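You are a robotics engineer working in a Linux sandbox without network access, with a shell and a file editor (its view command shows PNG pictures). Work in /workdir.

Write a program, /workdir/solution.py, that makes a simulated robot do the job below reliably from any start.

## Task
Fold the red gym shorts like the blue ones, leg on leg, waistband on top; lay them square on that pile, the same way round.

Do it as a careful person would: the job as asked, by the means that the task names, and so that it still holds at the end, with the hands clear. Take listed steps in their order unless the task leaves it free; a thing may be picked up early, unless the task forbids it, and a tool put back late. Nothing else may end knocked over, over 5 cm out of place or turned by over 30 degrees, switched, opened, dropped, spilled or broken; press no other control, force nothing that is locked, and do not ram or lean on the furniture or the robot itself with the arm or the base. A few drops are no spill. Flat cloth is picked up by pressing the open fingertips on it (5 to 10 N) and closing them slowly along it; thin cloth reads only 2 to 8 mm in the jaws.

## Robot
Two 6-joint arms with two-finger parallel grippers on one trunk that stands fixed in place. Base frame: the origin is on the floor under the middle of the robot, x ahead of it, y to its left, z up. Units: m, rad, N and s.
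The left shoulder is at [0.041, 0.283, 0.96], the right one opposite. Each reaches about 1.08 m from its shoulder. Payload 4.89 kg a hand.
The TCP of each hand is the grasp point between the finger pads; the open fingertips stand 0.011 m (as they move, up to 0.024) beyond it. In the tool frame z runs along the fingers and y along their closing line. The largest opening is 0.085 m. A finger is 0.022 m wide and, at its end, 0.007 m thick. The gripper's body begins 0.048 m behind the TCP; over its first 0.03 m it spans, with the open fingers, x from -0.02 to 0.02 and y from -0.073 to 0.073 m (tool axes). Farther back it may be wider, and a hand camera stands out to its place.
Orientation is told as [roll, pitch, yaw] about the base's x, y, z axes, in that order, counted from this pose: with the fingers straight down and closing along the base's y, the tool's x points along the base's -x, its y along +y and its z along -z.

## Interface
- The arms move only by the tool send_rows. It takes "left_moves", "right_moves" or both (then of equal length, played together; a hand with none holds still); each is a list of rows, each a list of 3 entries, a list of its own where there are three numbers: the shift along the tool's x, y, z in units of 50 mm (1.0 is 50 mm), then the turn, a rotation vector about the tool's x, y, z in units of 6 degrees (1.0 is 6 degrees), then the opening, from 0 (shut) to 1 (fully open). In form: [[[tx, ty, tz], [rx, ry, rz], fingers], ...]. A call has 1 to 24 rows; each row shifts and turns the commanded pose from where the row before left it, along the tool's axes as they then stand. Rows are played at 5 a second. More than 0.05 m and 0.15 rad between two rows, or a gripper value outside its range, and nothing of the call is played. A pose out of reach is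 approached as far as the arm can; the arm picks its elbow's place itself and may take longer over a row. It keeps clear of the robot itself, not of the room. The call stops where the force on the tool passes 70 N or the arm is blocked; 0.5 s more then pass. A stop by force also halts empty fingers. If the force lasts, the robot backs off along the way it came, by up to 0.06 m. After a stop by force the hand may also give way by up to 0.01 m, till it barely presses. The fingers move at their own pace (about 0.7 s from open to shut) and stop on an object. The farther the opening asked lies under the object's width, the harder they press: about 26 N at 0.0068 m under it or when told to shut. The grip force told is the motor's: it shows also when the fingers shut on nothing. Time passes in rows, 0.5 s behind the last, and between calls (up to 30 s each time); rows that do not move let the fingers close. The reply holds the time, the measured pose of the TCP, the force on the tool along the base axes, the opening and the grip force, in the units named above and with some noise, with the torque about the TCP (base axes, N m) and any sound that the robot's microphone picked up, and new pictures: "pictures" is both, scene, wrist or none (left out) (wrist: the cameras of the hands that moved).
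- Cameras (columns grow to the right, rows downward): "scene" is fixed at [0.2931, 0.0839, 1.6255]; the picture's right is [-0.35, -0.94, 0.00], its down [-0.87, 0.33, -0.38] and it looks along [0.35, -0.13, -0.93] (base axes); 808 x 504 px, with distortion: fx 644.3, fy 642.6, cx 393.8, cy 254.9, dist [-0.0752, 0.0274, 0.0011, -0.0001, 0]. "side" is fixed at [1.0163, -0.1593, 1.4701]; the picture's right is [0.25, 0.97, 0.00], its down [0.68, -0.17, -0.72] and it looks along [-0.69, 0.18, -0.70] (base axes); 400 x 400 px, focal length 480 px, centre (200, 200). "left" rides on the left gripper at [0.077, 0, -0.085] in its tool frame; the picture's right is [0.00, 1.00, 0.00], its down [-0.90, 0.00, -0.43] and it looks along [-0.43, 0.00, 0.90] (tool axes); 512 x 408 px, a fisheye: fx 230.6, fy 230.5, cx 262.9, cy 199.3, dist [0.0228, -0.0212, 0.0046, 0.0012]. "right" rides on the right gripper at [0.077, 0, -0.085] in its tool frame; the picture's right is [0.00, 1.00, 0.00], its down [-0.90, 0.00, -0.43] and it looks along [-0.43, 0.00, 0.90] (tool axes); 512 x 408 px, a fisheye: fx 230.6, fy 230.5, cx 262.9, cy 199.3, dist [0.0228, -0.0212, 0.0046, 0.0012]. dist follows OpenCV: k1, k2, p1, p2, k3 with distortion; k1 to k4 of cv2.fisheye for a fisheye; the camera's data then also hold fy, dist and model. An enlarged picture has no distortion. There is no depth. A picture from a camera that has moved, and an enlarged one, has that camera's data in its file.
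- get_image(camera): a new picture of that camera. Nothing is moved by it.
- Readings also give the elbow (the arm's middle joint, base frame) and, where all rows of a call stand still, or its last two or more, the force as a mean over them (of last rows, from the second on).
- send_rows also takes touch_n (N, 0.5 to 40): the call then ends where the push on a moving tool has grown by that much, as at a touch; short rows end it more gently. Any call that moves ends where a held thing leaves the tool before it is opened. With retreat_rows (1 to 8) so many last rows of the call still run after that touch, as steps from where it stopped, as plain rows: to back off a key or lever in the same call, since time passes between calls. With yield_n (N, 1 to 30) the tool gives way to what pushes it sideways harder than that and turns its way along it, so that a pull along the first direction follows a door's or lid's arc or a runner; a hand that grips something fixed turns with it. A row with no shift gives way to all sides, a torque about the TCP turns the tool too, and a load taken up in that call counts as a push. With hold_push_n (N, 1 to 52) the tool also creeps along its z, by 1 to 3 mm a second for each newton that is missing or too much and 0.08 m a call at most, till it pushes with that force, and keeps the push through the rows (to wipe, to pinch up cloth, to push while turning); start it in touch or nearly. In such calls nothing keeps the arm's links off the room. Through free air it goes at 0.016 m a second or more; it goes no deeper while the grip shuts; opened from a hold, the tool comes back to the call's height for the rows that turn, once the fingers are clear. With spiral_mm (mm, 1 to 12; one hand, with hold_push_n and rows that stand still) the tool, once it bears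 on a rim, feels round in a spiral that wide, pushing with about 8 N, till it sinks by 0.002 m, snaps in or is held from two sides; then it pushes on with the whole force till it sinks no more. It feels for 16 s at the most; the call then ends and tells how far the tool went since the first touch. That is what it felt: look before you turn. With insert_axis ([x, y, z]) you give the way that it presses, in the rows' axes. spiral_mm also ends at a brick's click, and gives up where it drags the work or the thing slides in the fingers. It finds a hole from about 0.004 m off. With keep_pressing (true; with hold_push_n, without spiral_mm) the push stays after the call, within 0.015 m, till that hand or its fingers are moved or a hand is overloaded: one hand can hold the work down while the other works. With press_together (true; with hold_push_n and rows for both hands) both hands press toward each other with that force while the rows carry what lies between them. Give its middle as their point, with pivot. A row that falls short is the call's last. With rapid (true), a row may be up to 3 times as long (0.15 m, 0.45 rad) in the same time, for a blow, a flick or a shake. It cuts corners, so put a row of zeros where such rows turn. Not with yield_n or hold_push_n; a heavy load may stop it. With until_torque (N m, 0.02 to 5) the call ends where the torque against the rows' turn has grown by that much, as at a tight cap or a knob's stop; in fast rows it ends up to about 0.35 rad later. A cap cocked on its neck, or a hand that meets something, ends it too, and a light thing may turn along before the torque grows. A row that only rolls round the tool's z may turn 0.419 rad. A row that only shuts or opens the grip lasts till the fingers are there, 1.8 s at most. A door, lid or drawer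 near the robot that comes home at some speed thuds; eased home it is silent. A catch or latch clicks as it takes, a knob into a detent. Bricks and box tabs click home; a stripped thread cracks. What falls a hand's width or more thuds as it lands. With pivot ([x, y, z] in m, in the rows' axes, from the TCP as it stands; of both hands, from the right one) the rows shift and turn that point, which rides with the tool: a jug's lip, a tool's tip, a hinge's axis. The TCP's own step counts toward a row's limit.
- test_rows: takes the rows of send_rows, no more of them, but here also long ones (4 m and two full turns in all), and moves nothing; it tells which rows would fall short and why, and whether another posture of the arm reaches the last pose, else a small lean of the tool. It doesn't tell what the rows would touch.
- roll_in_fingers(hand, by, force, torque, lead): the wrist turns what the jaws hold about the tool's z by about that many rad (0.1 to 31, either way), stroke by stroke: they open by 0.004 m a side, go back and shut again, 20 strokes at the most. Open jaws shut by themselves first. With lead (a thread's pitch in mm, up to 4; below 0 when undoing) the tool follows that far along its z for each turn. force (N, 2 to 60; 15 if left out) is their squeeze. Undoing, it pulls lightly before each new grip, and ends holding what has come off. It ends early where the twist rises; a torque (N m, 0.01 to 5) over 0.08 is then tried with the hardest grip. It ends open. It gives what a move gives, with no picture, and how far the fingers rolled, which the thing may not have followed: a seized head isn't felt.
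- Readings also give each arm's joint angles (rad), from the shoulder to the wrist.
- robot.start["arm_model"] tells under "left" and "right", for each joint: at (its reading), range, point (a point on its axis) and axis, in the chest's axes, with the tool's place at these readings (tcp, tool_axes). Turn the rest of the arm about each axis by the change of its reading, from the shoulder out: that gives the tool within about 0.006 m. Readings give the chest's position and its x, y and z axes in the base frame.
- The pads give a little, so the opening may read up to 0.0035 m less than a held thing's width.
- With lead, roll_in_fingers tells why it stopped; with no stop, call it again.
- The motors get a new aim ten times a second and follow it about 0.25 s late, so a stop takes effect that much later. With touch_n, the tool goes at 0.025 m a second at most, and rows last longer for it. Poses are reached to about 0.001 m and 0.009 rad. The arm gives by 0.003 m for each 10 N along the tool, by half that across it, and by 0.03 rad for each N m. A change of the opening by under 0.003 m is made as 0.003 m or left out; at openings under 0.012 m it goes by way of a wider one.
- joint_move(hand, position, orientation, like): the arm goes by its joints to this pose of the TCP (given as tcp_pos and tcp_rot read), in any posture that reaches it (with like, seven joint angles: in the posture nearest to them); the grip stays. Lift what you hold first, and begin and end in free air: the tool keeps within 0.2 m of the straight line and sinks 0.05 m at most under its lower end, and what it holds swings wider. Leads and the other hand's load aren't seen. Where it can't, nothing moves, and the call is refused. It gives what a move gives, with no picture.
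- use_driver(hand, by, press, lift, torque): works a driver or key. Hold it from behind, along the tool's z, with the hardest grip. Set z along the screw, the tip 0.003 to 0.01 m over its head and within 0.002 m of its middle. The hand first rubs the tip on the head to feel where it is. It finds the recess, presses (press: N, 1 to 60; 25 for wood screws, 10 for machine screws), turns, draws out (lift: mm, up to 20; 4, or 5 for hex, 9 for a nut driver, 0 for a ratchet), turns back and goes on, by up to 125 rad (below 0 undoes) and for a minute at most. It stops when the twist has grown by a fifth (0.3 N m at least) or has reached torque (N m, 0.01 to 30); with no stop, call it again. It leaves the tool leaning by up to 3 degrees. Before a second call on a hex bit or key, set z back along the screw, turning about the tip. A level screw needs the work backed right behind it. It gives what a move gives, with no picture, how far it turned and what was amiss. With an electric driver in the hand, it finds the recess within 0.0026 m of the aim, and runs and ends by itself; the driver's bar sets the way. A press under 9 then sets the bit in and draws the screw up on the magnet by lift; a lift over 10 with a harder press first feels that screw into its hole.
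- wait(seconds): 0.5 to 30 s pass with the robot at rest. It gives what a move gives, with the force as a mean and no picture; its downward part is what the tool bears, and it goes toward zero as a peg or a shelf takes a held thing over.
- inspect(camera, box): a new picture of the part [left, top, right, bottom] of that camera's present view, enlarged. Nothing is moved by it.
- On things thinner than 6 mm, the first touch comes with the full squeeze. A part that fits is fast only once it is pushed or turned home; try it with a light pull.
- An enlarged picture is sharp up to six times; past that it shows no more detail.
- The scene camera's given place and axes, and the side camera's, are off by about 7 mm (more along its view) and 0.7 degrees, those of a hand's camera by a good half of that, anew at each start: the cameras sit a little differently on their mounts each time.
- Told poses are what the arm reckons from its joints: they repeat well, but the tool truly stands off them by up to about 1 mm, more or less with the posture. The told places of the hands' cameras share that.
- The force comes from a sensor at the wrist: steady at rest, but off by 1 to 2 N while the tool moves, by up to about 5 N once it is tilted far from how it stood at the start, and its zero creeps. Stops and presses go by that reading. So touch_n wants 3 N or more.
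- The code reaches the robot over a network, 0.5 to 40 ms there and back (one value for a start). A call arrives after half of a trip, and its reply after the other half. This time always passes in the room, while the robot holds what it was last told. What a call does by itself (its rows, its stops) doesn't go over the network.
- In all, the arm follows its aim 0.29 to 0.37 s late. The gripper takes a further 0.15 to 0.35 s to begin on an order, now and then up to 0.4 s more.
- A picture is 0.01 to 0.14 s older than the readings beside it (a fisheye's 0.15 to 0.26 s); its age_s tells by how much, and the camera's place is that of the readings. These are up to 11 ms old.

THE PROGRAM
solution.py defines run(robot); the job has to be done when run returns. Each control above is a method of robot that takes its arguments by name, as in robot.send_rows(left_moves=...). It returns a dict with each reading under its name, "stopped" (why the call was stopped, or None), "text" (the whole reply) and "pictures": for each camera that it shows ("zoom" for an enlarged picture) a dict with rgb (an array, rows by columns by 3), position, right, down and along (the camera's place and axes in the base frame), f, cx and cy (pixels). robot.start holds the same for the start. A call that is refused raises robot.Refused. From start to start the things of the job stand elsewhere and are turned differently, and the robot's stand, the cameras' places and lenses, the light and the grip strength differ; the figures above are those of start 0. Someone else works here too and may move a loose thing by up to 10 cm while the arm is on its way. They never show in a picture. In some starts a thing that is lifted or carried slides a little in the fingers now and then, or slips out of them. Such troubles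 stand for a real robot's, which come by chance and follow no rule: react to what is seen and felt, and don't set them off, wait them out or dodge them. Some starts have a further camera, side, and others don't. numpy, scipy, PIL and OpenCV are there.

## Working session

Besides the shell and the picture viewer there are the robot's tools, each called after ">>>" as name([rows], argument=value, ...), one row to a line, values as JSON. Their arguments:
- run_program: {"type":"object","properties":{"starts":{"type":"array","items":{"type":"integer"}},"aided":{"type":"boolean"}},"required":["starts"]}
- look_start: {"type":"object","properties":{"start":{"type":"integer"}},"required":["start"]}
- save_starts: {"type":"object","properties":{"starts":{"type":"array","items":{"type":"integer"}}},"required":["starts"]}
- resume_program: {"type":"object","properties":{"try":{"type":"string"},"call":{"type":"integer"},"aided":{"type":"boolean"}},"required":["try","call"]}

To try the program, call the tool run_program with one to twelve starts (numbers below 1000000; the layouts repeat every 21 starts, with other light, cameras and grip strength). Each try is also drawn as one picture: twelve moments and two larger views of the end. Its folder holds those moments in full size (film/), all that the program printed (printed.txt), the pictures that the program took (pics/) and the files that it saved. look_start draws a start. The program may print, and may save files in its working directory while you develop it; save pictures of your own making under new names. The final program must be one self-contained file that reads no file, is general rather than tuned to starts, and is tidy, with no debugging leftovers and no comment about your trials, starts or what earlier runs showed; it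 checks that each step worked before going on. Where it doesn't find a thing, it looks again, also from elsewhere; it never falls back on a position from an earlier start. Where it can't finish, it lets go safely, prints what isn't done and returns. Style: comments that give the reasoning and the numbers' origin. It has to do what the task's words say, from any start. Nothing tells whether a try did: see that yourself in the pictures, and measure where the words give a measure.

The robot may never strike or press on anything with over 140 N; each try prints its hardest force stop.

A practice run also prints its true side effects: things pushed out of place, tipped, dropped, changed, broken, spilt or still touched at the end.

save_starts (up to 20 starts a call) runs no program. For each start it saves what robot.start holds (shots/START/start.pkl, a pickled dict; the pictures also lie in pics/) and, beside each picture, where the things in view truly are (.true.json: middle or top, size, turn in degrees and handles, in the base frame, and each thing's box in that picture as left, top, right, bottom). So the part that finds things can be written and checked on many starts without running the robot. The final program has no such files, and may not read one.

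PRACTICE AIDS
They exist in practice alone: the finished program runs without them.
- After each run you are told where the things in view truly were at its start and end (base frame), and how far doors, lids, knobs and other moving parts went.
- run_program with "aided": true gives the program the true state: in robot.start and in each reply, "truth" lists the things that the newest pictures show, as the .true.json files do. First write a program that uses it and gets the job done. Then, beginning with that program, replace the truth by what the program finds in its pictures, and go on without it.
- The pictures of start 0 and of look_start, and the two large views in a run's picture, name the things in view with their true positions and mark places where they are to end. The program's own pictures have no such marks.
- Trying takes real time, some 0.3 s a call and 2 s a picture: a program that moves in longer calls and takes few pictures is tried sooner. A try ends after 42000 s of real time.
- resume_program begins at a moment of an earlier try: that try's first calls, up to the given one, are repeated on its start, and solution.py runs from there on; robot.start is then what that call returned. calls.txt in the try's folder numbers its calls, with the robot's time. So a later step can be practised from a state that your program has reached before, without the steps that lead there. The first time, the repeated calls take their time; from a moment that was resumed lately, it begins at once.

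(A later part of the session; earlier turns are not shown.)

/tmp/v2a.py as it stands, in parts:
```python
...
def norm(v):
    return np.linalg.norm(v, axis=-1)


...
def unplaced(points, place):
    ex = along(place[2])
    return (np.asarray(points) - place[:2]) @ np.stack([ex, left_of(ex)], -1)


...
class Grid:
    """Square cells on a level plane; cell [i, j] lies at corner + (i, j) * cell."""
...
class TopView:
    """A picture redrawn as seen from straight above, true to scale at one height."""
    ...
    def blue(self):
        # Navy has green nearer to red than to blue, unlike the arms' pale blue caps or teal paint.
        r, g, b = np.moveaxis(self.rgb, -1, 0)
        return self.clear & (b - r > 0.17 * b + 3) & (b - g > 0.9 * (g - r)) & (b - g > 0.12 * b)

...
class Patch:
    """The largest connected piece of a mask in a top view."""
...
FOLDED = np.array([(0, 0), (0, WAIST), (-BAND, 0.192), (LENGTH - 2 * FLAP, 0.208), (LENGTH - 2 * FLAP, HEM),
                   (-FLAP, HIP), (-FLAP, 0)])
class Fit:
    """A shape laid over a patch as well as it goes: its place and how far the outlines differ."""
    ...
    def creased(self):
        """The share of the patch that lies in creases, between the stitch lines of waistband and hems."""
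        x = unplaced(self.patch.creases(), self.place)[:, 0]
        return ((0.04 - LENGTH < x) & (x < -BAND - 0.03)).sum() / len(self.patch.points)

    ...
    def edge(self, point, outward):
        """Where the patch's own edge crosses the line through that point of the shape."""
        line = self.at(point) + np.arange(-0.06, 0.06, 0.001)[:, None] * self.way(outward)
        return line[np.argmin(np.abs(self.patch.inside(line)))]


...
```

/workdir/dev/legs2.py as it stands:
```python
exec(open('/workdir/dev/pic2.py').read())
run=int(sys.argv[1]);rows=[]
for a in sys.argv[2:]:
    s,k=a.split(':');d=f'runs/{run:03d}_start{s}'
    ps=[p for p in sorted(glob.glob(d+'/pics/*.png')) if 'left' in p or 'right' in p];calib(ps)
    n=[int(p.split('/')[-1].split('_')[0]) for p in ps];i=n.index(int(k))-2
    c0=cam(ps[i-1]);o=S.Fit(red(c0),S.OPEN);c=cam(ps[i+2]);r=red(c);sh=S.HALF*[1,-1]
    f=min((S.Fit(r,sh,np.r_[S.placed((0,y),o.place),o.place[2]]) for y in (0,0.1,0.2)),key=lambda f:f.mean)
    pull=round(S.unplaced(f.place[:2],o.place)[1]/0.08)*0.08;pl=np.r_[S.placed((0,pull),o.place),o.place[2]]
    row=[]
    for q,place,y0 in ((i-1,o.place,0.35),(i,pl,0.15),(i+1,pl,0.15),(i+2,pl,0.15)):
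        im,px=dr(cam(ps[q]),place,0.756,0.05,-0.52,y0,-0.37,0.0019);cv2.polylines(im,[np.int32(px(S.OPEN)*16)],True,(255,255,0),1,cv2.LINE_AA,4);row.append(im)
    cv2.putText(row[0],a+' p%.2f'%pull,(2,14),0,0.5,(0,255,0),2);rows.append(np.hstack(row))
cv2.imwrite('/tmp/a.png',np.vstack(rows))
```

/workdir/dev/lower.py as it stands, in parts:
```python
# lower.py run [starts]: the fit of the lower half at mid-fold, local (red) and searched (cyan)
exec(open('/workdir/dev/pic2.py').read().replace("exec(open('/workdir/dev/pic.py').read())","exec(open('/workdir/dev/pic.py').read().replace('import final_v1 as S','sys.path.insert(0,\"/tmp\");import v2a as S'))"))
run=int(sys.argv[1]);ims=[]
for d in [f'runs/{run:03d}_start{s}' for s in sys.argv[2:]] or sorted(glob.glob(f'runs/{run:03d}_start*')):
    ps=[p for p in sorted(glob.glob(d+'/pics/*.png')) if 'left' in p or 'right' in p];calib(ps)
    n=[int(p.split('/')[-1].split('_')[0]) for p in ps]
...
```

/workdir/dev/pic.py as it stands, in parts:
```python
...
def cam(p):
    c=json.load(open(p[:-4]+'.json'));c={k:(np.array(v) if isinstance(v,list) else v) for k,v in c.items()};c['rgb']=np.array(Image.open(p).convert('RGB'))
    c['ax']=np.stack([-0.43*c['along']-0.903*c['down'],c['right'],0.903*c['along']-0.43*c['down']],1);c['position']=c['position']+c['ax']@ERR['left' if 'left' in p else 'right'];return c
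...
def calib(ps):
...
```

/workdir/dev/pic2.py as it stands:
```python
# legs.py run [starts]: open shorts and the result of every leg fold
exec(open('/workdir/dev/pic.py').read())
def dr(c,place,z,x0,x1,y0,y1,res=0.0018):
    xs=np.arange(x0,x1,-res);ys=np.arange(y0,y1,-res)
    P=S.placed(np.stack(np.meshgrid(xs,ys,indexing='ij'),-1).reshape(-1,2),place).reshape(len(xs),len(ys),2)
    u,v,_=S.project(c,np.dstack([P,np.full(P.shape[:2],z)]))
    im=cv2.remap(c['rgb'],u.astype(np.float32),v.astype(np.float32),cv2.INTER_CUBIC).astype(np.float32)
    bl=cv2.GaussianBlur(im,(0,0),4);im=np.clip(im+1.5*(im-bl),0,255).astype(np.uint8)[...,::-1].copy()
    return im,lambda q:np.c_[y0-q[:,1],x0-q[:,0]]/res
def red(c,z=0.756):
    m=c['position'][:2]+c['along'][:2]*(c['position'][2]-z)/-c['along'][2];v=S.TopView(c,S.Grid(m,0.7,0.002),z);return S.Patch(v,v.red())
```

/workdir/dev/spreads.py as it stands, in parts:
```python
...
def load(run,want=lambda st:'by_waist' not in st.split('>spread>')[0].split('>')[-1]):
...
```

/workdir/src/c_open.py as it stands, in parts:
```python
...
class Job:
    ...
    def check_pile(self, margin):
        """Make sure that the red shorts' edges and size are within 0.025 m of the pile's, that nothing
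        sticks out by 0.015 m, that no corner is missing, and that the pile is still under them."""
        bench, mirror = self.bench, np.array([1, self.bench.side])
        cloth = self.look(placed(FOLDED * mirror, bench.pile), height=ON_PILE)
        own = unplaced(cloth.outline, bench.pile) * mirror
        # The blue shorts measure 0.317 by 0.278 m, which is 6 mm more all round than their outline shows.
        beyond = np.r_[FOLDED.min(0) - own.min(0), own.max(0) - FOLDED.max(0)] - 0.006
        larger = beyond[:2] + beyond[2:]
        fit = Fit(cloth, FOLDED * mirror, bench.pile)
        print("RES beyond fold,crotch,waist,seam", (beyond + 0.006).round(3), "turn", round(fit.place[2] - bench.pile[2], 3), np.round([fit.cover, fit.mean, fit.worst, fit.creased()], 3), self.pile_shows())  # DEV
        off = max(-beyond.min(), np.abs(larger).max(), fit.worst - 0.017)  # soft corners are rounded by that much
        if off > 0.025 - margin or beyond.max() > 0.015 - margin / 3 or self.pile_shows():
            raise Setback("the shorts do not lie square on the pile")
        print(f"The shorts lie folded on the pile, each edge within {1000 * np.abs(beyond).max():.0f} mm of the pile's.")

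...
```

View /tmp/b.png

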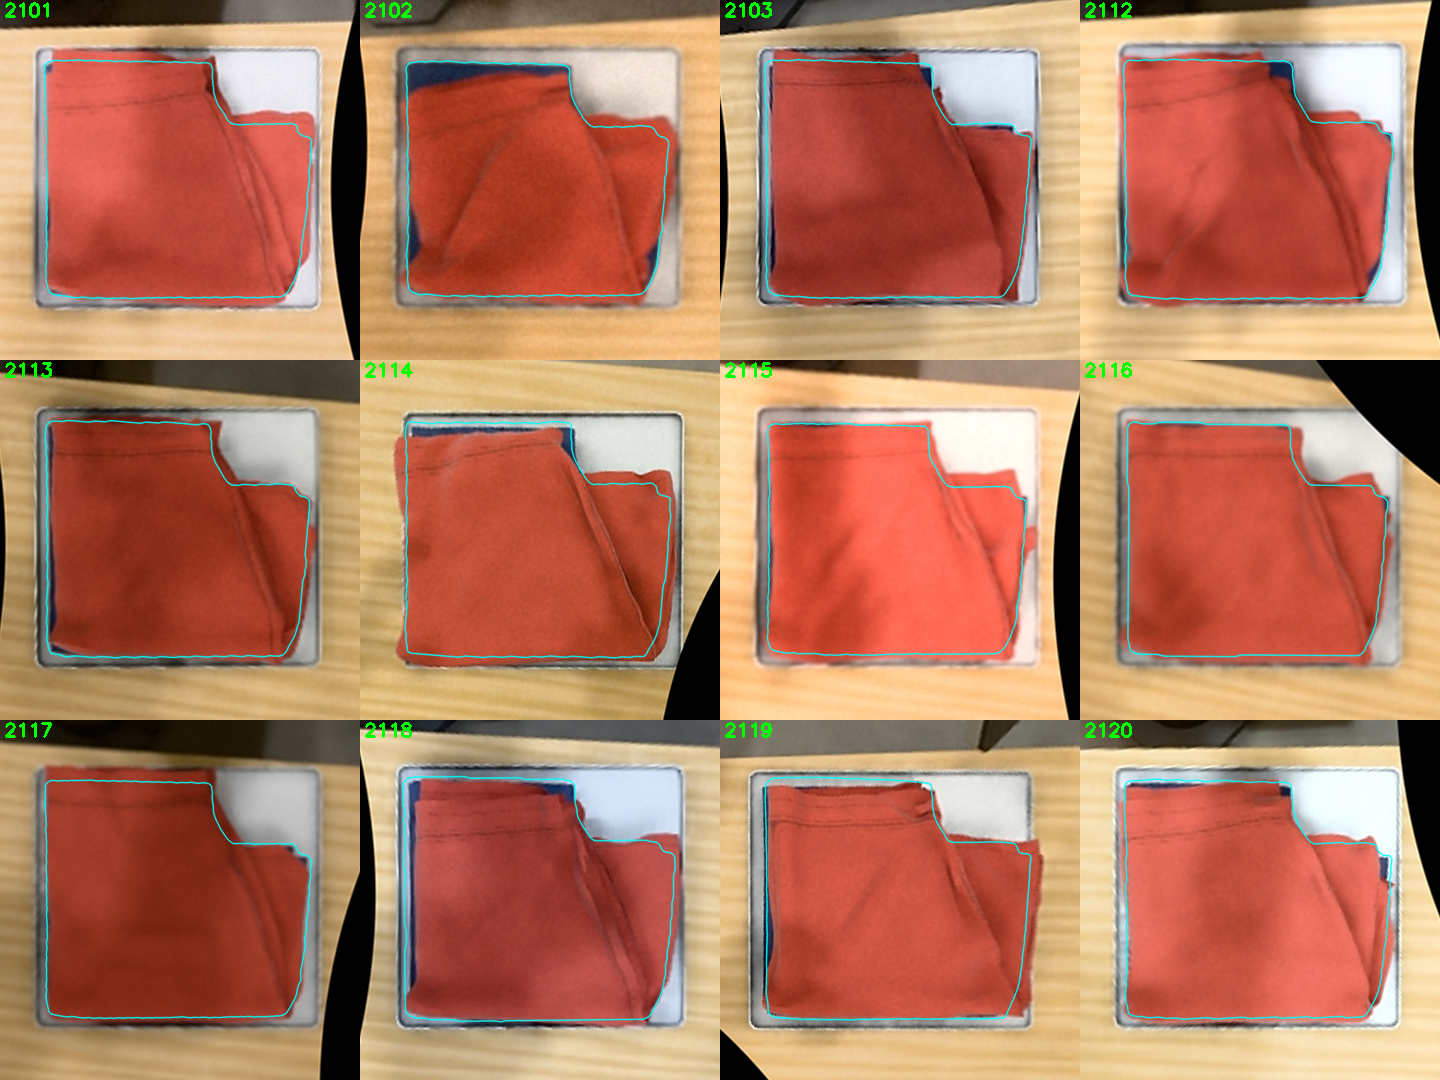

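View /tmp/a.png

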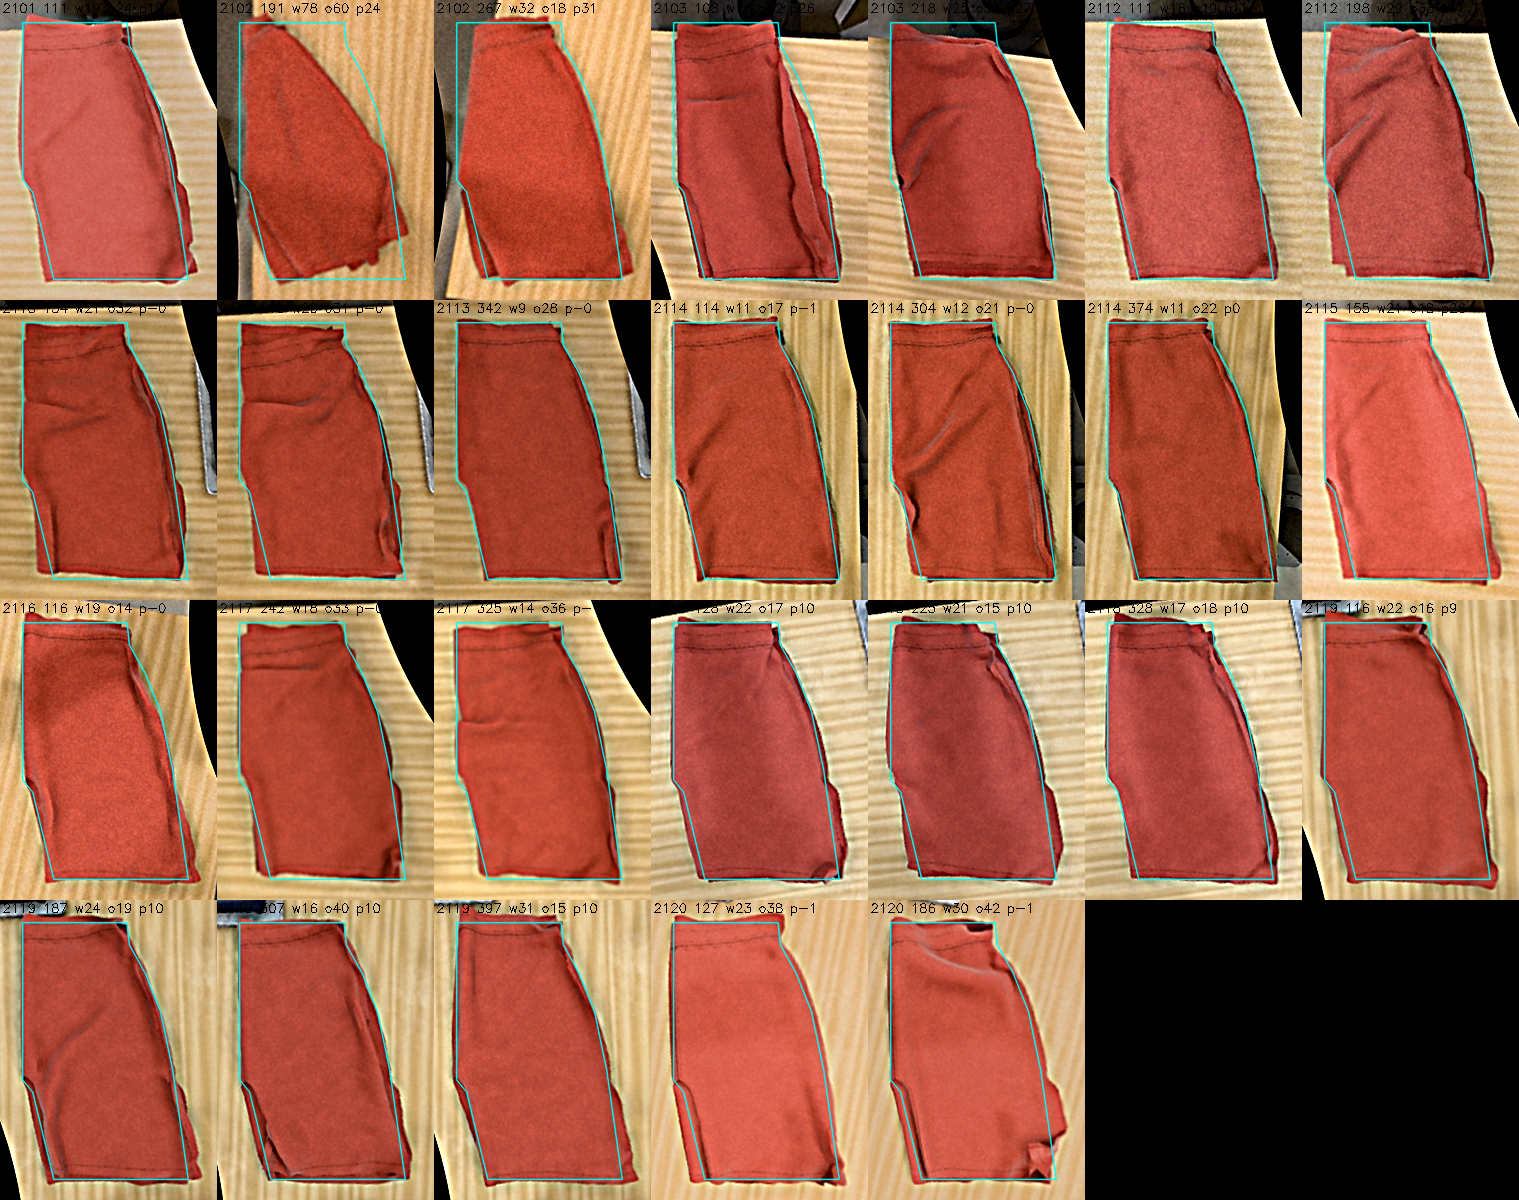

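```bash
cd /workdir && ls runs/025_start2101/film; python3 - <<'EOF'
import cv2,glob,numpy as np
ims=[]
for s in (2101,2112,2102,2118):
    fs=sorted(glob.glob(f'runs/025_start{s}/film/*'))
    print([ (f.split('/')[-1],cv2.imread(f).shape) for f in fs[-3:]])
EOF
```

```text
00_0s.png
01_18s.png
02_32s.png
03_68s.png
04_87s.png
05_97s.png
06_120s.png
07_140s.png
08_171s.png
09_203s.png
10_227s.png
11_269s.png
[('09_203s.png', (400, 640, 3)), ('10_227s.png', (400, 640, 3)), ('11_269s.png', (400, 640, 3))]
[('09_338s.png', (400, 640, 3)), ('10_398s.png', (400, 640, 3)), ('11_469s.png', (400, 640, 3))]
[('09_464s.png', (400, 640, 3)), ('10_581s.png', (400, 640, 3)), ('11_691s.png', (400, 640, 3))]
[('09_496s.png', (400, 640, 3)), ('10_695s.png', (400, 640, 3)), ('11_804s.png', (400, 640, 3))]
```

View /workdir/runs/025_start2112/film.png

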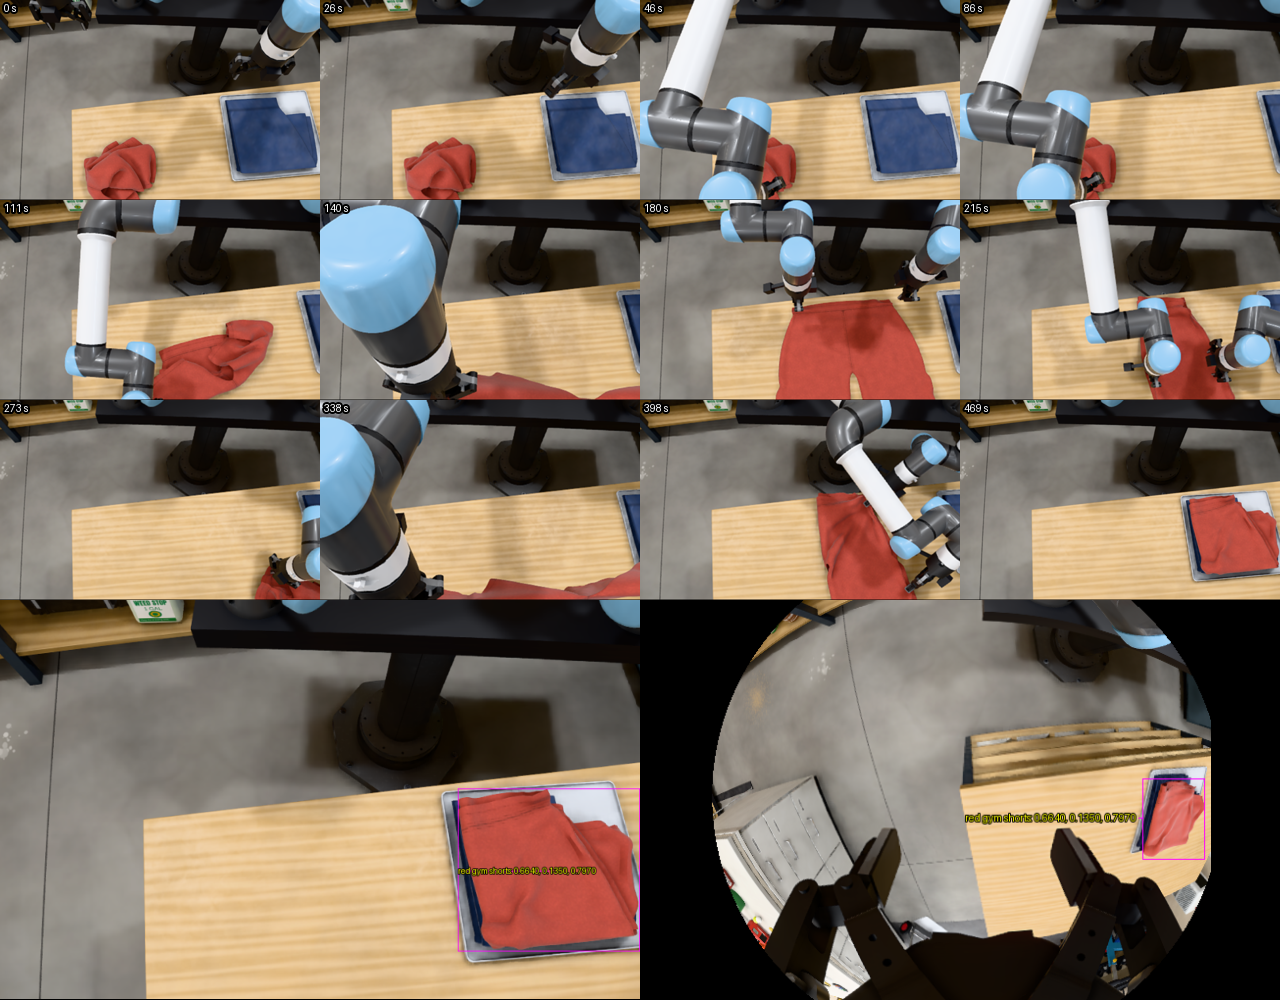

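```bash
cd /workdir && cat > dev/piles.py <<'EOF'
# piles.py run [starts]: every placement on the pile, as check_pile measures it
exec(open('/workdir/dev/pic2.py').read().replace("exec(open('/workdir/dev/pic.py').read())","exec(open('/workdir/dev/pic.py').read().replace('final_v1','final_v2'))"))
run=int(sys.argv[1]);ims=[]
for d in [f'runs/{run:03d}_start{s}' for s in sys.argv[2:]] or sorted(glob.glob(f'runs/{run:03d}_start*')):
    ps=[p for p in sorted(glob.glob(d+'/pics/*.png')) if 'left' in p or 'right' in p];calib(ps);blue=None
    for p in ps[8:]:
        c=cam(p);m=c['position'][:2]+c['along'][:2]*(c['position'][2]-0.78)/-c['along'][2];g=S.Grid(m,0.6,0.002)
        v=S.TopView(c,g,0.786);b=S.Patch(v,v.blue())
        if 0.055<b.area<0.085 and b.whole:
            f=S.Fit(b,S.FOLDED*[1,-1]);q=S.norm(b.middle-c['position'][:2])/(c['position'][2]-0.786)
            if f.mean<0.008 and (blue is None or q<blue[2]+0.15 or S.norm(b.middle-blue[0].middle)>0.02): blue=(b,f.place,q)
            continue
        v=S.TopView(c,g,0.798);r=S.Patch(v,v.red())
        if blue and r.area>0.05 and r.whole and S.norm(r.middle-blue[0].middle)<0.06:
            b,place,_=blue;blue=None;sh=S.FOLDED*[1,-1]
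            own=S.unplaced(r.outline,place)*[1,-1];bey=np.r_[S.FOLDED.min(0)-own.min(0),own.max(0)-S.FOLDED.max(0)];f=S.Fit(r,sh,place)
            print(d[-4:],p[-14:],'fold,crotch,waist,seam',(bey*1000).round(),'worst %.0f turn %.3f creased %.3f slant %.2f'%(f.worst*1000,f.place[2]-place[2],f.creased(),S.norm(r.middle-c['position'][:2])/(c['position'][2]-0.786)))
            im,px=dr(c,place,0.798,0.05,-0.32,0.05,-0.35,0.0016);cv2.polylines(im,[np.int32(px(S.unplaced(b.outline,place))*16)],True,(255,255,0),1,cv2.LINE_AA,4)
            cv2.putText(im,d[-4:]+' '+p.split('/')[-1][:3],(2,14),0,0.5,(0,255,0),2);ims.append(im)
k=6
ims+=[ims[0]*0]*(-len(ims)%k)
cv2.imwrite('/tmp/a.png',np.vstack([np.hstack(ims[i:i+k]) for i in range(0,len(ims),k)]))
EOF
python3 dev/piles.py 25
```

```text
2101 s/132_left.png fold,crotch,waist,seam [11.  4. 16.  4.] worst 15 turn 0.015 creased 0.030 slant 0.03
2102 s/296_left.png fold,crotch,waist,seam [  9.   9. -10.   7.] worst 21 turn 0.068 creased 0.057 slant 0.02
2103 s/247_left.png fold,crotch,waist,seam [ 9. -1. 14.  4.] worst 21 turn -0.004 creased 0.053 slant 0.04
2112 s/124_left.png fold,crotch,waist,seam [ 6.  2. 20. -0.] worst 18 turn 0.021 creased 0.054 slant 0.02
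2112 s/218_left.png fold,crotch,waist,seam [10. 10. 13.  2.] worst 15 turn 0.022 creased 0.062 slant 0.02
2113 s/247_left.png fold,crotch,waist,seam [ 5.  1. 31. -0.] worst 20 turn -0.070 creased 0.041 slant 0.02
2113 s/369_left.png fold,crotch,waist,seam [ 7. -2.  8.  6.] worst 19 turn -0.015 creased 0.042 slant 0.01
2114 /140_right.png fold,crotch,waist,seam [ 3. 20.  7.  4.] worst 19 turn 0.042 creased 0.043 slant 0.16
2114 /403_right.png fold,crotch,waist,seam [10. 14. -6.  5.] worst 19 turn 0.087 creased 0.059 slant 0.16
2115 s/177_left.png fold,crotch,waist,seam [7. 8. 1. 5.] worst 14 turn 0.015 creased 0.032 slant 0.02
2116 s/140_left.png fold,crotch,waist,seam [9. 9. 1. 1.] worst 15 turn -0.009 creased 0.032 slant 0.01
2117 s/254_left.png fold,crotch,waist,seam [ 6.  8. 27. -5.] worst 26 turn -0.010 creased 0.050 slant 0.02
2117 s/337_left.png fold,crotch,waist,seam [ 8.  5. 18. -4.] worst 20 turn -0.003 creased 0.030 slant 0.02
2118 s/157_left.png fold,crotch,waist,seam [ 9.  9. -4. 11.] worst 15 turn 0.076 creased 0.062 slant 0.05
2118 s/253_left.png fold,crotch,waist,seam [15.  7.  3. 11.] worst 18 turn -0.009 creased 0.044 slant 0.05
2118 s/356_left.png fold,crotch,waist,seam [ 9.  4.  4. 10.] worst 19 turn -0.026 creased 0.051 slant 0.03
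2119 s/210_left.png fold,crotch,waist,seam [21.  7.  4.  4.] worst 22 turn 0.042 creased 0.043 slant 0.26
2119 s/329_left.png fold,crotch,waist,seam [14. 30.  7. -5.] worst 15 turn 0.120 creased 0.077 slant 0.25
2119 s/417_left.png fold,crotch,waist,seam [ 2.  5.  0. 11.] worst 14 turn 0.030 creased 0.041 slant 0.25
2120 s/215_left.png fold,crotch,waist,seam [7. 9. 3. 3.] worst 17 turn 0.043 creased 0.039 slant 0.02
```

View /tmp/a.png

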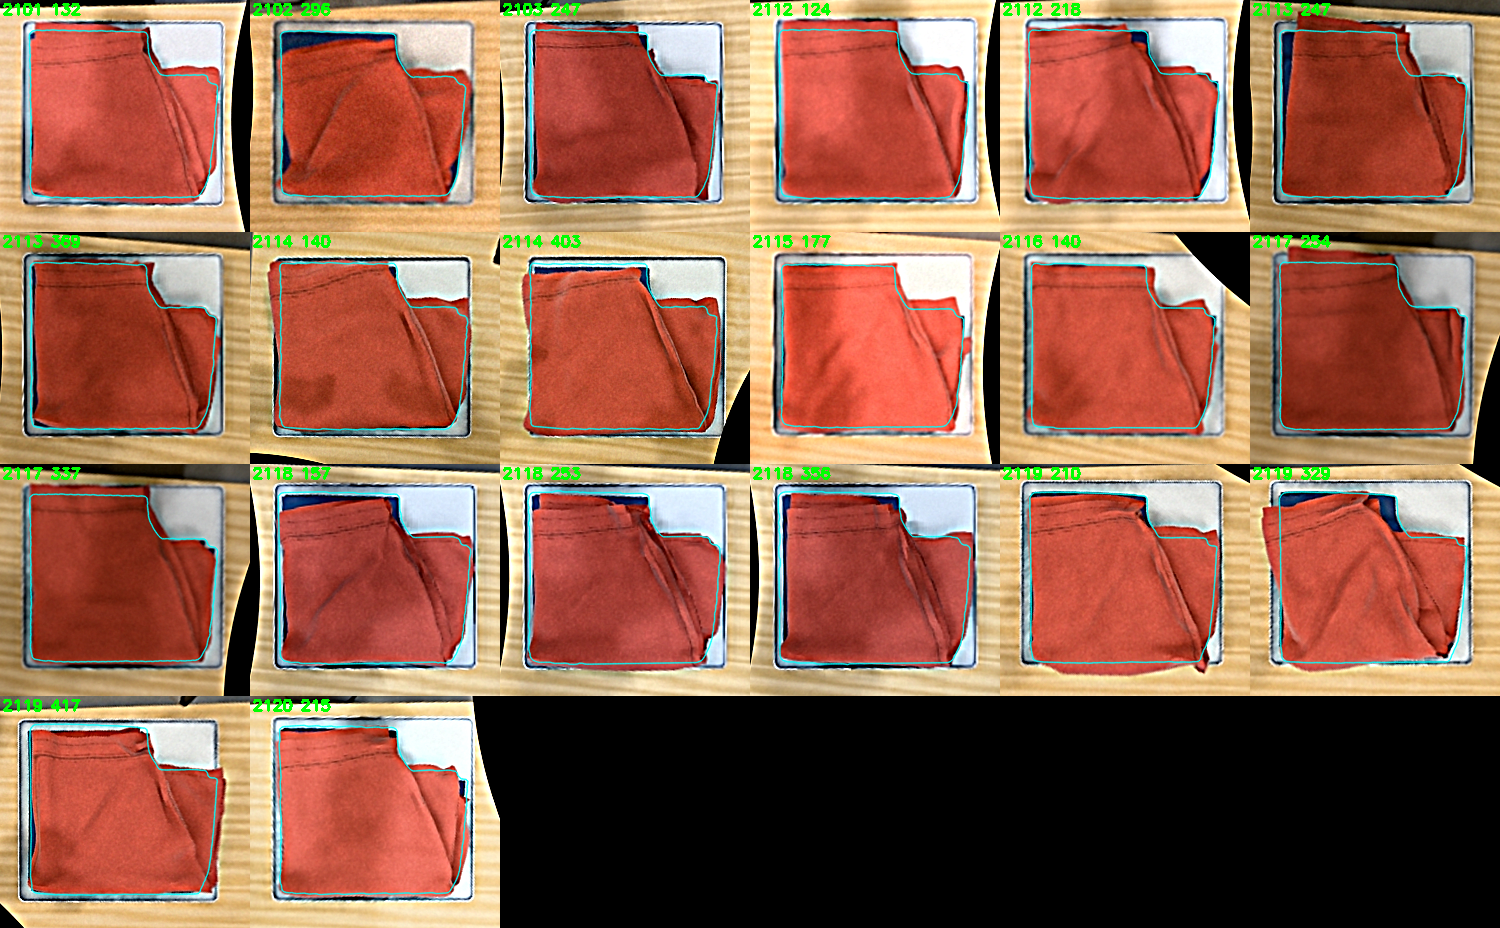

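```bash
cd /workdir && cat > dev/pred.py <<'EOF'
# pred.py runs: halved shape before each placement against the result
exec(open('/workdir/dev/pic2.py').read().replace("exec(open('/workdir/dev/pic.py').read())","exec(open('/workdir/dev/pic.py').read().replace('final_v1','final_v2'))"))
import pickle
rows=[]
for d in [d for run in sys.argv[1:] for d in sorted(glob.glob(f'runs/{int(run):03d}_start*'))]:
    ps=[p for p in sorted(glob.glob(d+'/pics/*.png')) if 'left' in p or 'right' in p];calib(ps);blue=None;half=None
    n=[int(p.split('/')[-1].split('_')[0]) for p in ps];armed=False
    for i,p in enumerate(ps):
        if i<8: continue
        if n[i-1]==n[i-2]+1: armed=True;half=None
        if not armed: continue
        c=cam(p);m=c['position'][:2]+c['along'][:2]*(c['position'][2]-0.78)/-c['along'][2];g=S.Grid(m,0.6,0.002)
        sl=lambda q:S.norm(q.middle-c['position'][:2])/(c['position'][2]-0.786)
        v=S.TopView(c,g,0.786);b=S.Patch(v,v.blue());r=red(c,0.758)
        if r.area>0.085 and r.whole and (b.area<0.03 or sl(r)<sl(b)):
            f=S.Fit(r,S.HALF*[1,-1])
            if f.mean<0.012: half=f;continue
        if 0.055<b.area<0.085 and b.whole:
            f=S.Fit(b,S.FOLDED*[1,-1])
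            if f.mean<0.008: blue=(b,f.place)
            continue
        v=S.TopView(c,g,0.798);r=S.Patch(v,v.red())
        if half and blue and r.area>0.05 and r.whole and S.norm(r.middle-blue[0].middle)<0.06:
            b,place=blue;blue=None;armed=False;sh=S.FOLDED*[1,-1]
            own=S.unplaced(r.outline,place)*[1,-1];bey=np.r_[S.FOLDED.min(0)-own.min(0),own.max(0)-S.FOLDED.max(0)];f=S.Fit(r,sh,place);turn=f.place[2]-place[2];f.place=place
            e=lambda F,pt,o:S.unplaced(F.edge(np.array(pt)*[1,-1],np.array(o)*[1,-1]),F.place)*[1,-1]
            H=[e(half,(0,.03),(1,0))[0],e(half,(0,.094),(1,0))[0],e(half,(0,.15),(1,0))[0],e(half,(-.462,.1),(-1,0))[0]+.462,e(half,(-.462,.24),(-1,0))[0]+.462,e(half,(-.04,0),(0,-1))[1],e(half,(-.235,0),(0,-1))[1],e(half,(-.265,.27),(0,1))[1]-.27]
            R=[e(f,(0,.03),(1,0))[0],e(f,(0,.14),(1,0))[0],e(f,(-.265,.05),(-1,0))[0]+.265,e(f,(-.265,.21),(-1,0))[0]+.265,e(f,(-.05,0),(0,-1))[1],e(f,(-.22,0),(0,-1))[1],e(f,(-.068,.245),(1,0))[0]+.068]
            beside=(r.depth<-0.025)&(r.depth>-0.1)
            print(d[5:8],d.split('start')[1],n[i],'w,w,w,h,h,c,c,s',np.int32(np.array(H)*1000),'-> w,w,f,f,c,c,hem',np.int32(np.array(R)*1000),np.int32(bey*1000),'blue',(v.blue()&beside).sum()*4e-6);rows.append((int(d[5:8]),int(d.split('start')[1]),H,R,bey))
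pickle.dump(rows,open('/tmp/pred%s.pkl'%sys.argv[1],'wb'))
EOF
python3 dev/pred.py 25 > /tmp/p25.txt & python3 dev/pred.py 24 22 21 > /tmp/p24.txt; wait; cat /tmp/p25.txt /tmp/p24.txt; python3 dev/legs2.py 25 2102:191 2102:267 2120:186 2113:234
```

```text
025 2101 132 w,w,w,h,h,c,c,s [14  1  0 -2 -2  1 -8  7] -> w,w,f,f,c,c,hem [ 17   9  -2 -12  -3  -1  15] [10  4 15  4] blue 0.0
025 2102 296 w,w,w,h,h,c,c,s [25 13 -9 -9 -3  0  2 -1] -> w,w,f,f,c,c,hem [-23 -10  -3  -9 -10   4   5] [  8   8 -10   6] blue 0.0
025 2103 247 w,w,w,h,h,c,c,s [-1 -3 -5  7  2  1  1 -3] -> w,w,f,f,c,c,hem [ 15   9 -10  -3   3   5  -5] [ 8 -1 14  4] blue 0.0
025 2112 124 w,w,w,h,h,c,c,s [  6  -9 -12   4   0   5   0  -2] -> w,w,f,f,c,c,hem [19 20 -5 -6 -1  1 16] [ 5  2 19  0] blue 0.0
025 2112 218 w,w,w,h,h,c,c,s [  7  -1 -13   5   2   8  -3   0] -> w,w,f,f,c,c,hem [  5  12 -10  -6 -11   0  14] [ 9 10 12  1] blue 0.0
025 2113 247 w,w,w,h,h,c,c,s [  0  -5 -13   5   4   4  -1   3] -> w,w,f,f,c,c,hem [31 14 -3 -1 15  0  2] [ 5  0 30  0] blue 0.0
025 2113 369 w,w,w,h,h,c,c,s [11  0  0  0 -2  3  0 -7] -> w,w,f,f,c,c,hem [ 7  5  0 -5  1  8  1] [ 6 -2  8  5] blue 0.0
025 2114 140 w,w,w,h,h,c,c,s [ 0  1  8  2 -8 -2  2 -1] -> w,w,f,f,c,c,hem [  1   4  -3   0 -18 -11  14] [ 3 20  6  4] blue 0.0
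025 2114 403 w,w,w,h,h,c,c,s [ 1  0  2 -1 -1  2  1 -6] -> w,w,f,f,c,c,hem [-15  -8 -11  -3 -14  -4  12] [10 14 -6  5] blue 0.0
025 2115 177 w,w,w,h,h,c,c,s [ 6  2  4  0 -5  0 -3  3] -> w,w,f,f,c,c,hem [ 1  0 -7 -6 -1 -2 10] [7 7 1 5] blue 0.0
025 2116 140 w,w,w,h,h,c,c,s [14  5  3  0 -8 -1  0  1] -> w,w,f,f,c,c,hem [ 0 -2 -3 -8 -3  0  7] [9 8 1 1] blue 0.0
025 2117 254 w,w,w,h,h,c,c,s [-1 -6 -4 10 -1 -1 -3  3] -> w,w,f,f,c,c,hem [26 16 -6 -7 -4 -3 -4] [ 6  7 26 -5] blue 0.0
025 2117 337 w,w,w,h,h,c,c,s [-8 -5  0 11  0 -3  0  0] -> w,w,f,f,c,c,hem [19 15 -7 -8 -6 -1 -1] [ 7  4 17 -3] blue 0.0
025 2118 157 w,w,w,h,h,c,c,s [10  0 -4  0 -3  4 -7  6] -> w,w,f,f,c,c,hem [-17  -5  -7  -5  -8   7  10] [ 8  8 -4 10] blue 0.001196
025 2118 253 w,w,w,h,h,c,c,s [13  1 -5  1 -3  4 -6  3] -> w,w,f,f,c,c,hem [  4 -11 -10 -14   0   0   9] [14  7  3 11] blue 0.0011279999999999999
025 2118 356 w,w,w,h,h,c,c,s [14  9 -7 -1 -4  6 -4  0] -> w,w,f,f,c,c,hem [  5  -2   0 -10   8   7   0] [ 9  4  3 10] blue 0.000988
025 2119 210 w,w,w,h,h,c,c,s [10 11  2  0 -8 -1 -1  4] -> w,w,f,f,c,c,hem [  0   2 -19 -14  -7  -2  18] [21  6  4  4] blue 0.0
025 2119 329 w,w,w,h,h,c,c,s [  3   6   7  -1 -11  -5   0   1] -> w,w,f,f,c,c,hem [ -9   0 -16   1 -31  -1   8] [14 30  6 -5] blue 0.0
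025 2119 417 w,w,w,h,h,c,c,s [ 26  15  12  -2 -12   1  -7   8] -> w,w,f,f,c,c,hem [-3 -3 -1  0 -1 -4  5] [ 2  5  0 10] blue 0.0
025 2120 215 w,w,w,h,h,c,c,s [ 2  5  4 -3 -5 -3  1  8] -> w,w,f,f,c,c,hem [-5  4 -8 -5 -8 -2  8] [7 8 3 3] blue 0.0
024 1020 120 w,w,w,h,h,c,c,s [13  2  2  1 -7  0  0  0] -> w,w,f,f,c,c,hem [ 0  3 -4 -6 -5  1  9] [9 5 6 0] blue 0.0
024 1021 214 w,w,w,h,h,c,c,s [ 6 -3 -4  4  0  3 -1  1] -> w,w,f,f,c,c,hem [  6   7   1  -4 -13  -5   3] [ 3 11  7  0] blue 0.0
024 1023 310 w,w,w,h,h,c,c,s [  1   2  -5   3  -5   0   2 -11] -> w,w,f,f,c,c,hem [ 7  7  0 -5 -9  9  7] [4 9 9 7] blue 0.0
024 1024 221 w,w,w,h,h,c,c,s [ 0  0  1  5 -6  1  1  0] -> w,w,f,f,c,c,hem [ -5   5   0  -2 -10   1  11] [ 2 10  5  0] blue 0.0
024 1026 249 w,w,w,h,h,c,c,s [14  0 -5  5 -1  6 -1 -3] -> w,w,f,f,c,c,hem [ 2  2 -7 -8 -6  2  2] [7 7 3 0] blue 0.0
024 1027 197 w,w,w,h,h,c,c,s [ 14   8  -5   1 -10   0   1   1] -> w,w,f,f,c,c,hem [ 6 -5 -6 -3 -1  3 15] [9 0 5 6] blue 0.0
024 1029 125 w,w,w,h,h,c,c,s [ 8 -5 -1  7 -1  2  0 -2] -> w,w,f,f,c,c,hem [ 5  7 -3  3 -7 -2  8] [3 8 9 5] blue 0.0
024 1030 132 w,w,w,h,h,c,c,s [11  4  3  0 -5  1 -1  0] -> w,w,f,f,c,c,hem [ 4  7 -1 -6 -6  0 14] [6 7 8 7] blue 0.0
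024 1031 153 w,w,w,h,h,c,c,s [ 13   6 -21  -2 -26  -5  -3   7] -> w,w,f,f,c,c,hem [  7 -17   0   1 -12  -6  21] [ 0 12 16 -6] blue 0.0
024 1032 150 w,w,w,h,h,c,c,s [15  3 -2  0 -7 -2 -3  5] -> w,w,f,f,c,c,hem [  4   7  -5  -6 -18  -1   7] [ 5 18 10 13] blue 0.0
024 1032 258 w,w,w,h,h,c,c,s [ 18   4   0   0 -11  -1  -4   5] -> w,w,f,f,c,c,hem [  1   4   2   0 -17  -8  14] [ 0 18  3  3] blue 0.0
024 1038 144 w,w,w,h,h,c,c,s [ 5 -4  3 12 -5  1 -2  2] -> w,w,f,f,c,c,hem [ 7 16 -3  1 -8  0  1] [ 3 10 14  1] blue 6.4e-05
024 1039 136 w,w,w,h,h,c,c,s [ 6  1  5 -4 -5 -1  0  1] -> w,w,f,f,c,c,hem [ -3  10  -5  -4 -15   0  23] [ 6 15 11  6] blue 0.0
022 1008 200 w,w,w,h,h,c,c,s [11  2 -3  1 -2  0 -1  3] -> w,w,f,f,c,c,hem [10 13  1  2 -7 -3  7] [-3  6 14 -7] blue 0.0
022 1009 392 w,w,w,h,h,c,c,s [  9   0 -12   4   7   3   0   0] -> w,w,f,f,c,c,hem [20 14  0  3  2  0  9] [ 0  2 20  0] blue 0.0
022 1009 651 w,w,w,h,h,c,c,s [14 10  1 -1 -1 -4  0 -4] -> w,w,f,f,c,c,hem [17 14  1  2  5  1 10] [-1  0 16 -2] blue 0.0
022 1010 165 w,w,w,h,h,c,c,s [  3  -1 -13   9  -3   0   1   0] -> w,w,f,f,c,c,hem [ -7   0  -6  -8 -13  -3 -11] [ 8 11  2 -9] blue 0.0
022 1010 622 w,w,w,h,h,c,c,s [ -2 -10  -9  14   2   6  -3  -3] -> w,w,f,f,c,c,hem [15 17 -8 -1 -1  1 -9] [  7   1  16 -10] blue 0.0
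022 1011 224 w,w,w,h,h,c,c,s [ 12   0  -7   5 -19   2   2   0] -> w,w,f,f,c,c,hem [ 5  0 -7 -6 -2 -1  0] [ 8  9  5 -4] blue 0.0
022 1012 164 w,w,w,h,h,c,c,s [ 9  7 -2  0 -9  1 -4  0] -> w,w,f,f,c,c,hem [14  9  0 -5 -1  0 16] [ 5  6 13  3] blue 0.0
022 1013 177 w,w,w,h,h,c,c,s [11  2 -3  5 -6  1  1 -2] -> w,w,f,f,c,c,hem [ 7  2 -2 -1  5  3 16] [ 3 -2 10  6] blue 0.0
022 1014 133 w,w,w,h,h,c,c,s [10  2  9 -3 -3 -1  0 -2] -> w,w,f,f,c,c,hem [ -1   4   2  -6 -11   0   3] [ 5 13  5 -3] blue 0.0
022 1015 256 w,w,w,h,h,c,c,s [ 9  2  7  0 -6  2 -1  1] -> w,w,f,f,c,c,hem [ 5  4  2  0 -7 -5 22] [0 9 7 7] blue 0.0
022 1016 340 w,w,w,h,h,c,c,s [ 8  4  1 -3 -2  2 -6  1] -> w,w,f,f,c,c,hem [15 22  2  1 -7 -1  7] [ 0  6 20 20] blue 0.0
022 1016 444 w,w,w,h,h,c,c,s [ 9  0 -8  1 -3  2 -2 -1] -> w,w,f,f,c,c,hem [14 13 -6 -6 -1  1  6] [ 5  3 14  8] blue 0.0
022 1017 145 w,w,w,h,h,c,c,s [12  1  3  0  0  1  0 -4] -> w,w,f,f,c,c,hem [ 0 -1 -5 -4 -8 11 16] [4 9 2 3] blue 0.0
022 1018 195 w,w,w,h,h,c,c,s [15  7 -4 -3 -6  0 -4  3] -> w,w,f,f,c,c,hem [ -8 -11  -5  -3 -12  -1  10] [ 5 12 -5  9] blue 0.0
022 1019 137 w,w,w,h,h,c,c,s [ 4  0 -1  1  0  0  4  0] -> w,w,f,f,c,c,hem [ 11  12  -4   3 -14  -2  11] [ 3 15 14 -6] blue 0.0
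021 39 211 w,w,w,h,h,c,c,s [ 3  3  0  4 -4  0 -3 -2] -> w,w,f,f,c,c,hem [  2   5 -16 -14  -7  -6   0] [16 13  5 -9] blue 0.0
021 42 119 w,w,w,h,h,c,c,s [ 5 -1 -1  2 -2 -1  0  5] -> w,w,f,f,c,c,hem [ 9  8 -5 -6 -5 -3  1] [ 7 10 11 -3] blue 0.0
021 43 124 w,w,w,h,h,c,c,s [ 6  3  4  0 -2 -1  1  1] -> w,w,f,f,c,c,hem [ 2  4 -4 -5 -8  1  7] [ 4  7  5 -8] blue 0.0
021 49 192 w,w,w,h,h,c,c,s [ 4  0  4  0 -5 -1 -1  1] -> w,w,f,f,c,c,hem [14 11 -5 -4 -4 -7  7] [ 6  9 15  1] blue 0.0
021 51 176 w,w,w,h,h,c,c,s [ 11   2   3   0 -13  -1  -4   2] -> w,w,f,f,c,c,hem [ 5  9 -3 -4 -1  2  3] [ 7  8 10  2] blue 0.0
021 54 123 w,w,w,h,h,c,c,s [ 9  1  1  2 -4  1  0 -1] -> w,w,f,f,c,c,hem [ 1  2 -5 -8 -4  0  5] [7 3 3 0] blue 0.0
021 56 143 w,w,w,h,h,c,c,s [13  7  3 -1 -6 -1  7 -4] -> w,w,f,f,c,c,hem [ 5  4 -5 -1 -2  6 26] [ 6  4  6 -6] blue 0.0
021 61 180 w,w,w,h,h,c,c,s [ 6 -2  5 -1 -3  0  0  2] -> w,w,f,f,c,c,hem [  4   4 -11 -13   0  -5 -15] [19 10  4 15] blue 0.0
021 62 144 w,w,w,h,h,c,c,s [ 16   7  -2   4 -10  -1   0   0] -> w,w,f,f,c,c,hem [ 2  1  1  0 -4 -2 24] [2 4 5 9] blue 0.0Traceback (most recent call last):
  File "/workdir/dev/legs2.py", line 6, in <module>
    n=[int(p.split('/')[-1].split('_')[0]) for p in ps];i=n.index(int(k))-2
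                                                          ~~~~~~~^^^^^^^^
ValueError: 234 is not in list
```

```bash
cd /workdir && python3 - <<'EOF'
import pickle,numpy as np
rows=pickle.load(open('/tmp/pred25.pkl','rb'))+pickle.load(open('/tmp/pred24.pkl','rb'))
run=np.array([r[0] for r in rows]);H=np.array([r[2] for r in rows])*1000;R=np.array([r[3] for r in rows])*1000;B=np.array([r[4] for r in rows])*1000
def reg(y,X,name):
    X=np.c_[np.array(X).T,run>=24,run<24];c=np.linalg.lstsq(X,y,rcond=None)[0];r=y-X@c
    se=np.sqrt(np.diag(np.linalg.inv(X.T@X)))*r.std();print(name,'sd',y.std().round(1),'->',r.std().round(1),c.round(2),se.round(2))
L=H[:,1]-H[:,3:5].mean(1)
reg(B[:,2],[L],'waist beyond ~ length')
reg(R[:,:2].mean(1),[L],'waist mean ~ length')
reg(R[:,:2].mean(1),[H[:,0],H[:,1],H[:,2],H[:,3],H[:,4]],'waist mean ~ all')
reg(B[:,2],[H[:,0],H[:,1],H[:,2],H[:,3],H[:,4]],'waist max ~ all')
reg(B[:,2],[H[:,1]],'waist max ~ w')
reg(R[:,6],[L],'hem ~ length')
reg(R[:,6],[H[:,1]],'hem ~ w')
reg(R[:,0]-R[:,1],[H[:,0]-H[:,2],H[:,5]-H[:,6],L],'slant')
reg(R[:,4],[H[:,0]-H[:,2],H[:,5]-H[:,6],L],'crotch top')
for k in (21,22,24,25): print(k,B[run==k].mean(0).round(1),B[run==k].std(0).round(1),R[run==k].mean(0).round(1))
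EOF
python3 dev/legs2.py 25 2102:191 2102:267 2120:186 2117:242
```

```text
waist beyond ~ length sd 7.6 -> 6.6 [-0.45  9.38 10.75] [0.1  1.18 1.37]
waist mean ~ length sd 8.4 -> 6.7 [-0.58  5.06  8.2 ] [0.1  1.2  1.39]
waist mean ~ all sd 8.4 -> 6.6 [-0.1  -0.33 -0.02  0.42  0.38  5.56  8.74] [0.2  0.31 0.14 0.31 0.19 2.16 2.29]
waist max ~ all sd 7.6 -> 6.3 [-0.28 -0.29 -0.24  0.13  0.06 10.31 12.08] [0.19 0.29 0.14 0.29 0.18 2.05 2.17]
waist max ~ w sd 7.6 -> 6.6 [-0.73  9.24 10.69] [0.17 1.18 1.37]
hem ~ length sd 8.5 -> 7.5 [0.45 7.13 5.86] [0.12 1.36 1.57]
hem ~ w sd 8.5 -> 7.7 [0.69 7.34 5.99] [0.2  1.37 1.6 ]
slant sd 7.3 -> 6.7 [ 0.33 -0.08 -0.11 -3.09 -3.03] [0.11 0.21 0.12 1.57 1.69]
crotch top sd 7.4 -> 6.7 [ 0.17  0.37 -0.17 -8.99 -6.01] [0.11 0.21 0.12 1.56 1.68]
21 [8.6 8.2 7.6 0.2] [5.2 3.3 3.8 7.9] [ 4.9  5.7 -6.  -6.1 -3.9 -1.3  6.3]
22 [ 3.5  6.9 10.7  1.1] [3.7 5.2 7.2 8.3] [ 7.6  7.3 -2.2 -1.6 -4.6  0.5  7.5]
24 [ 4.8 10.4  8.6  3.6] [2.9 5.  3.8 4.6] [ 2.9  4.  -2.4 -2.9 -9.8 -0.1 10.4]
25 [8.9 7.8 7.8 3.7] [ 4.2  7.1 10.3  4.8] [ 3.6  3.1 -6.6 -6.  -4.7  0.4  7.2]
```

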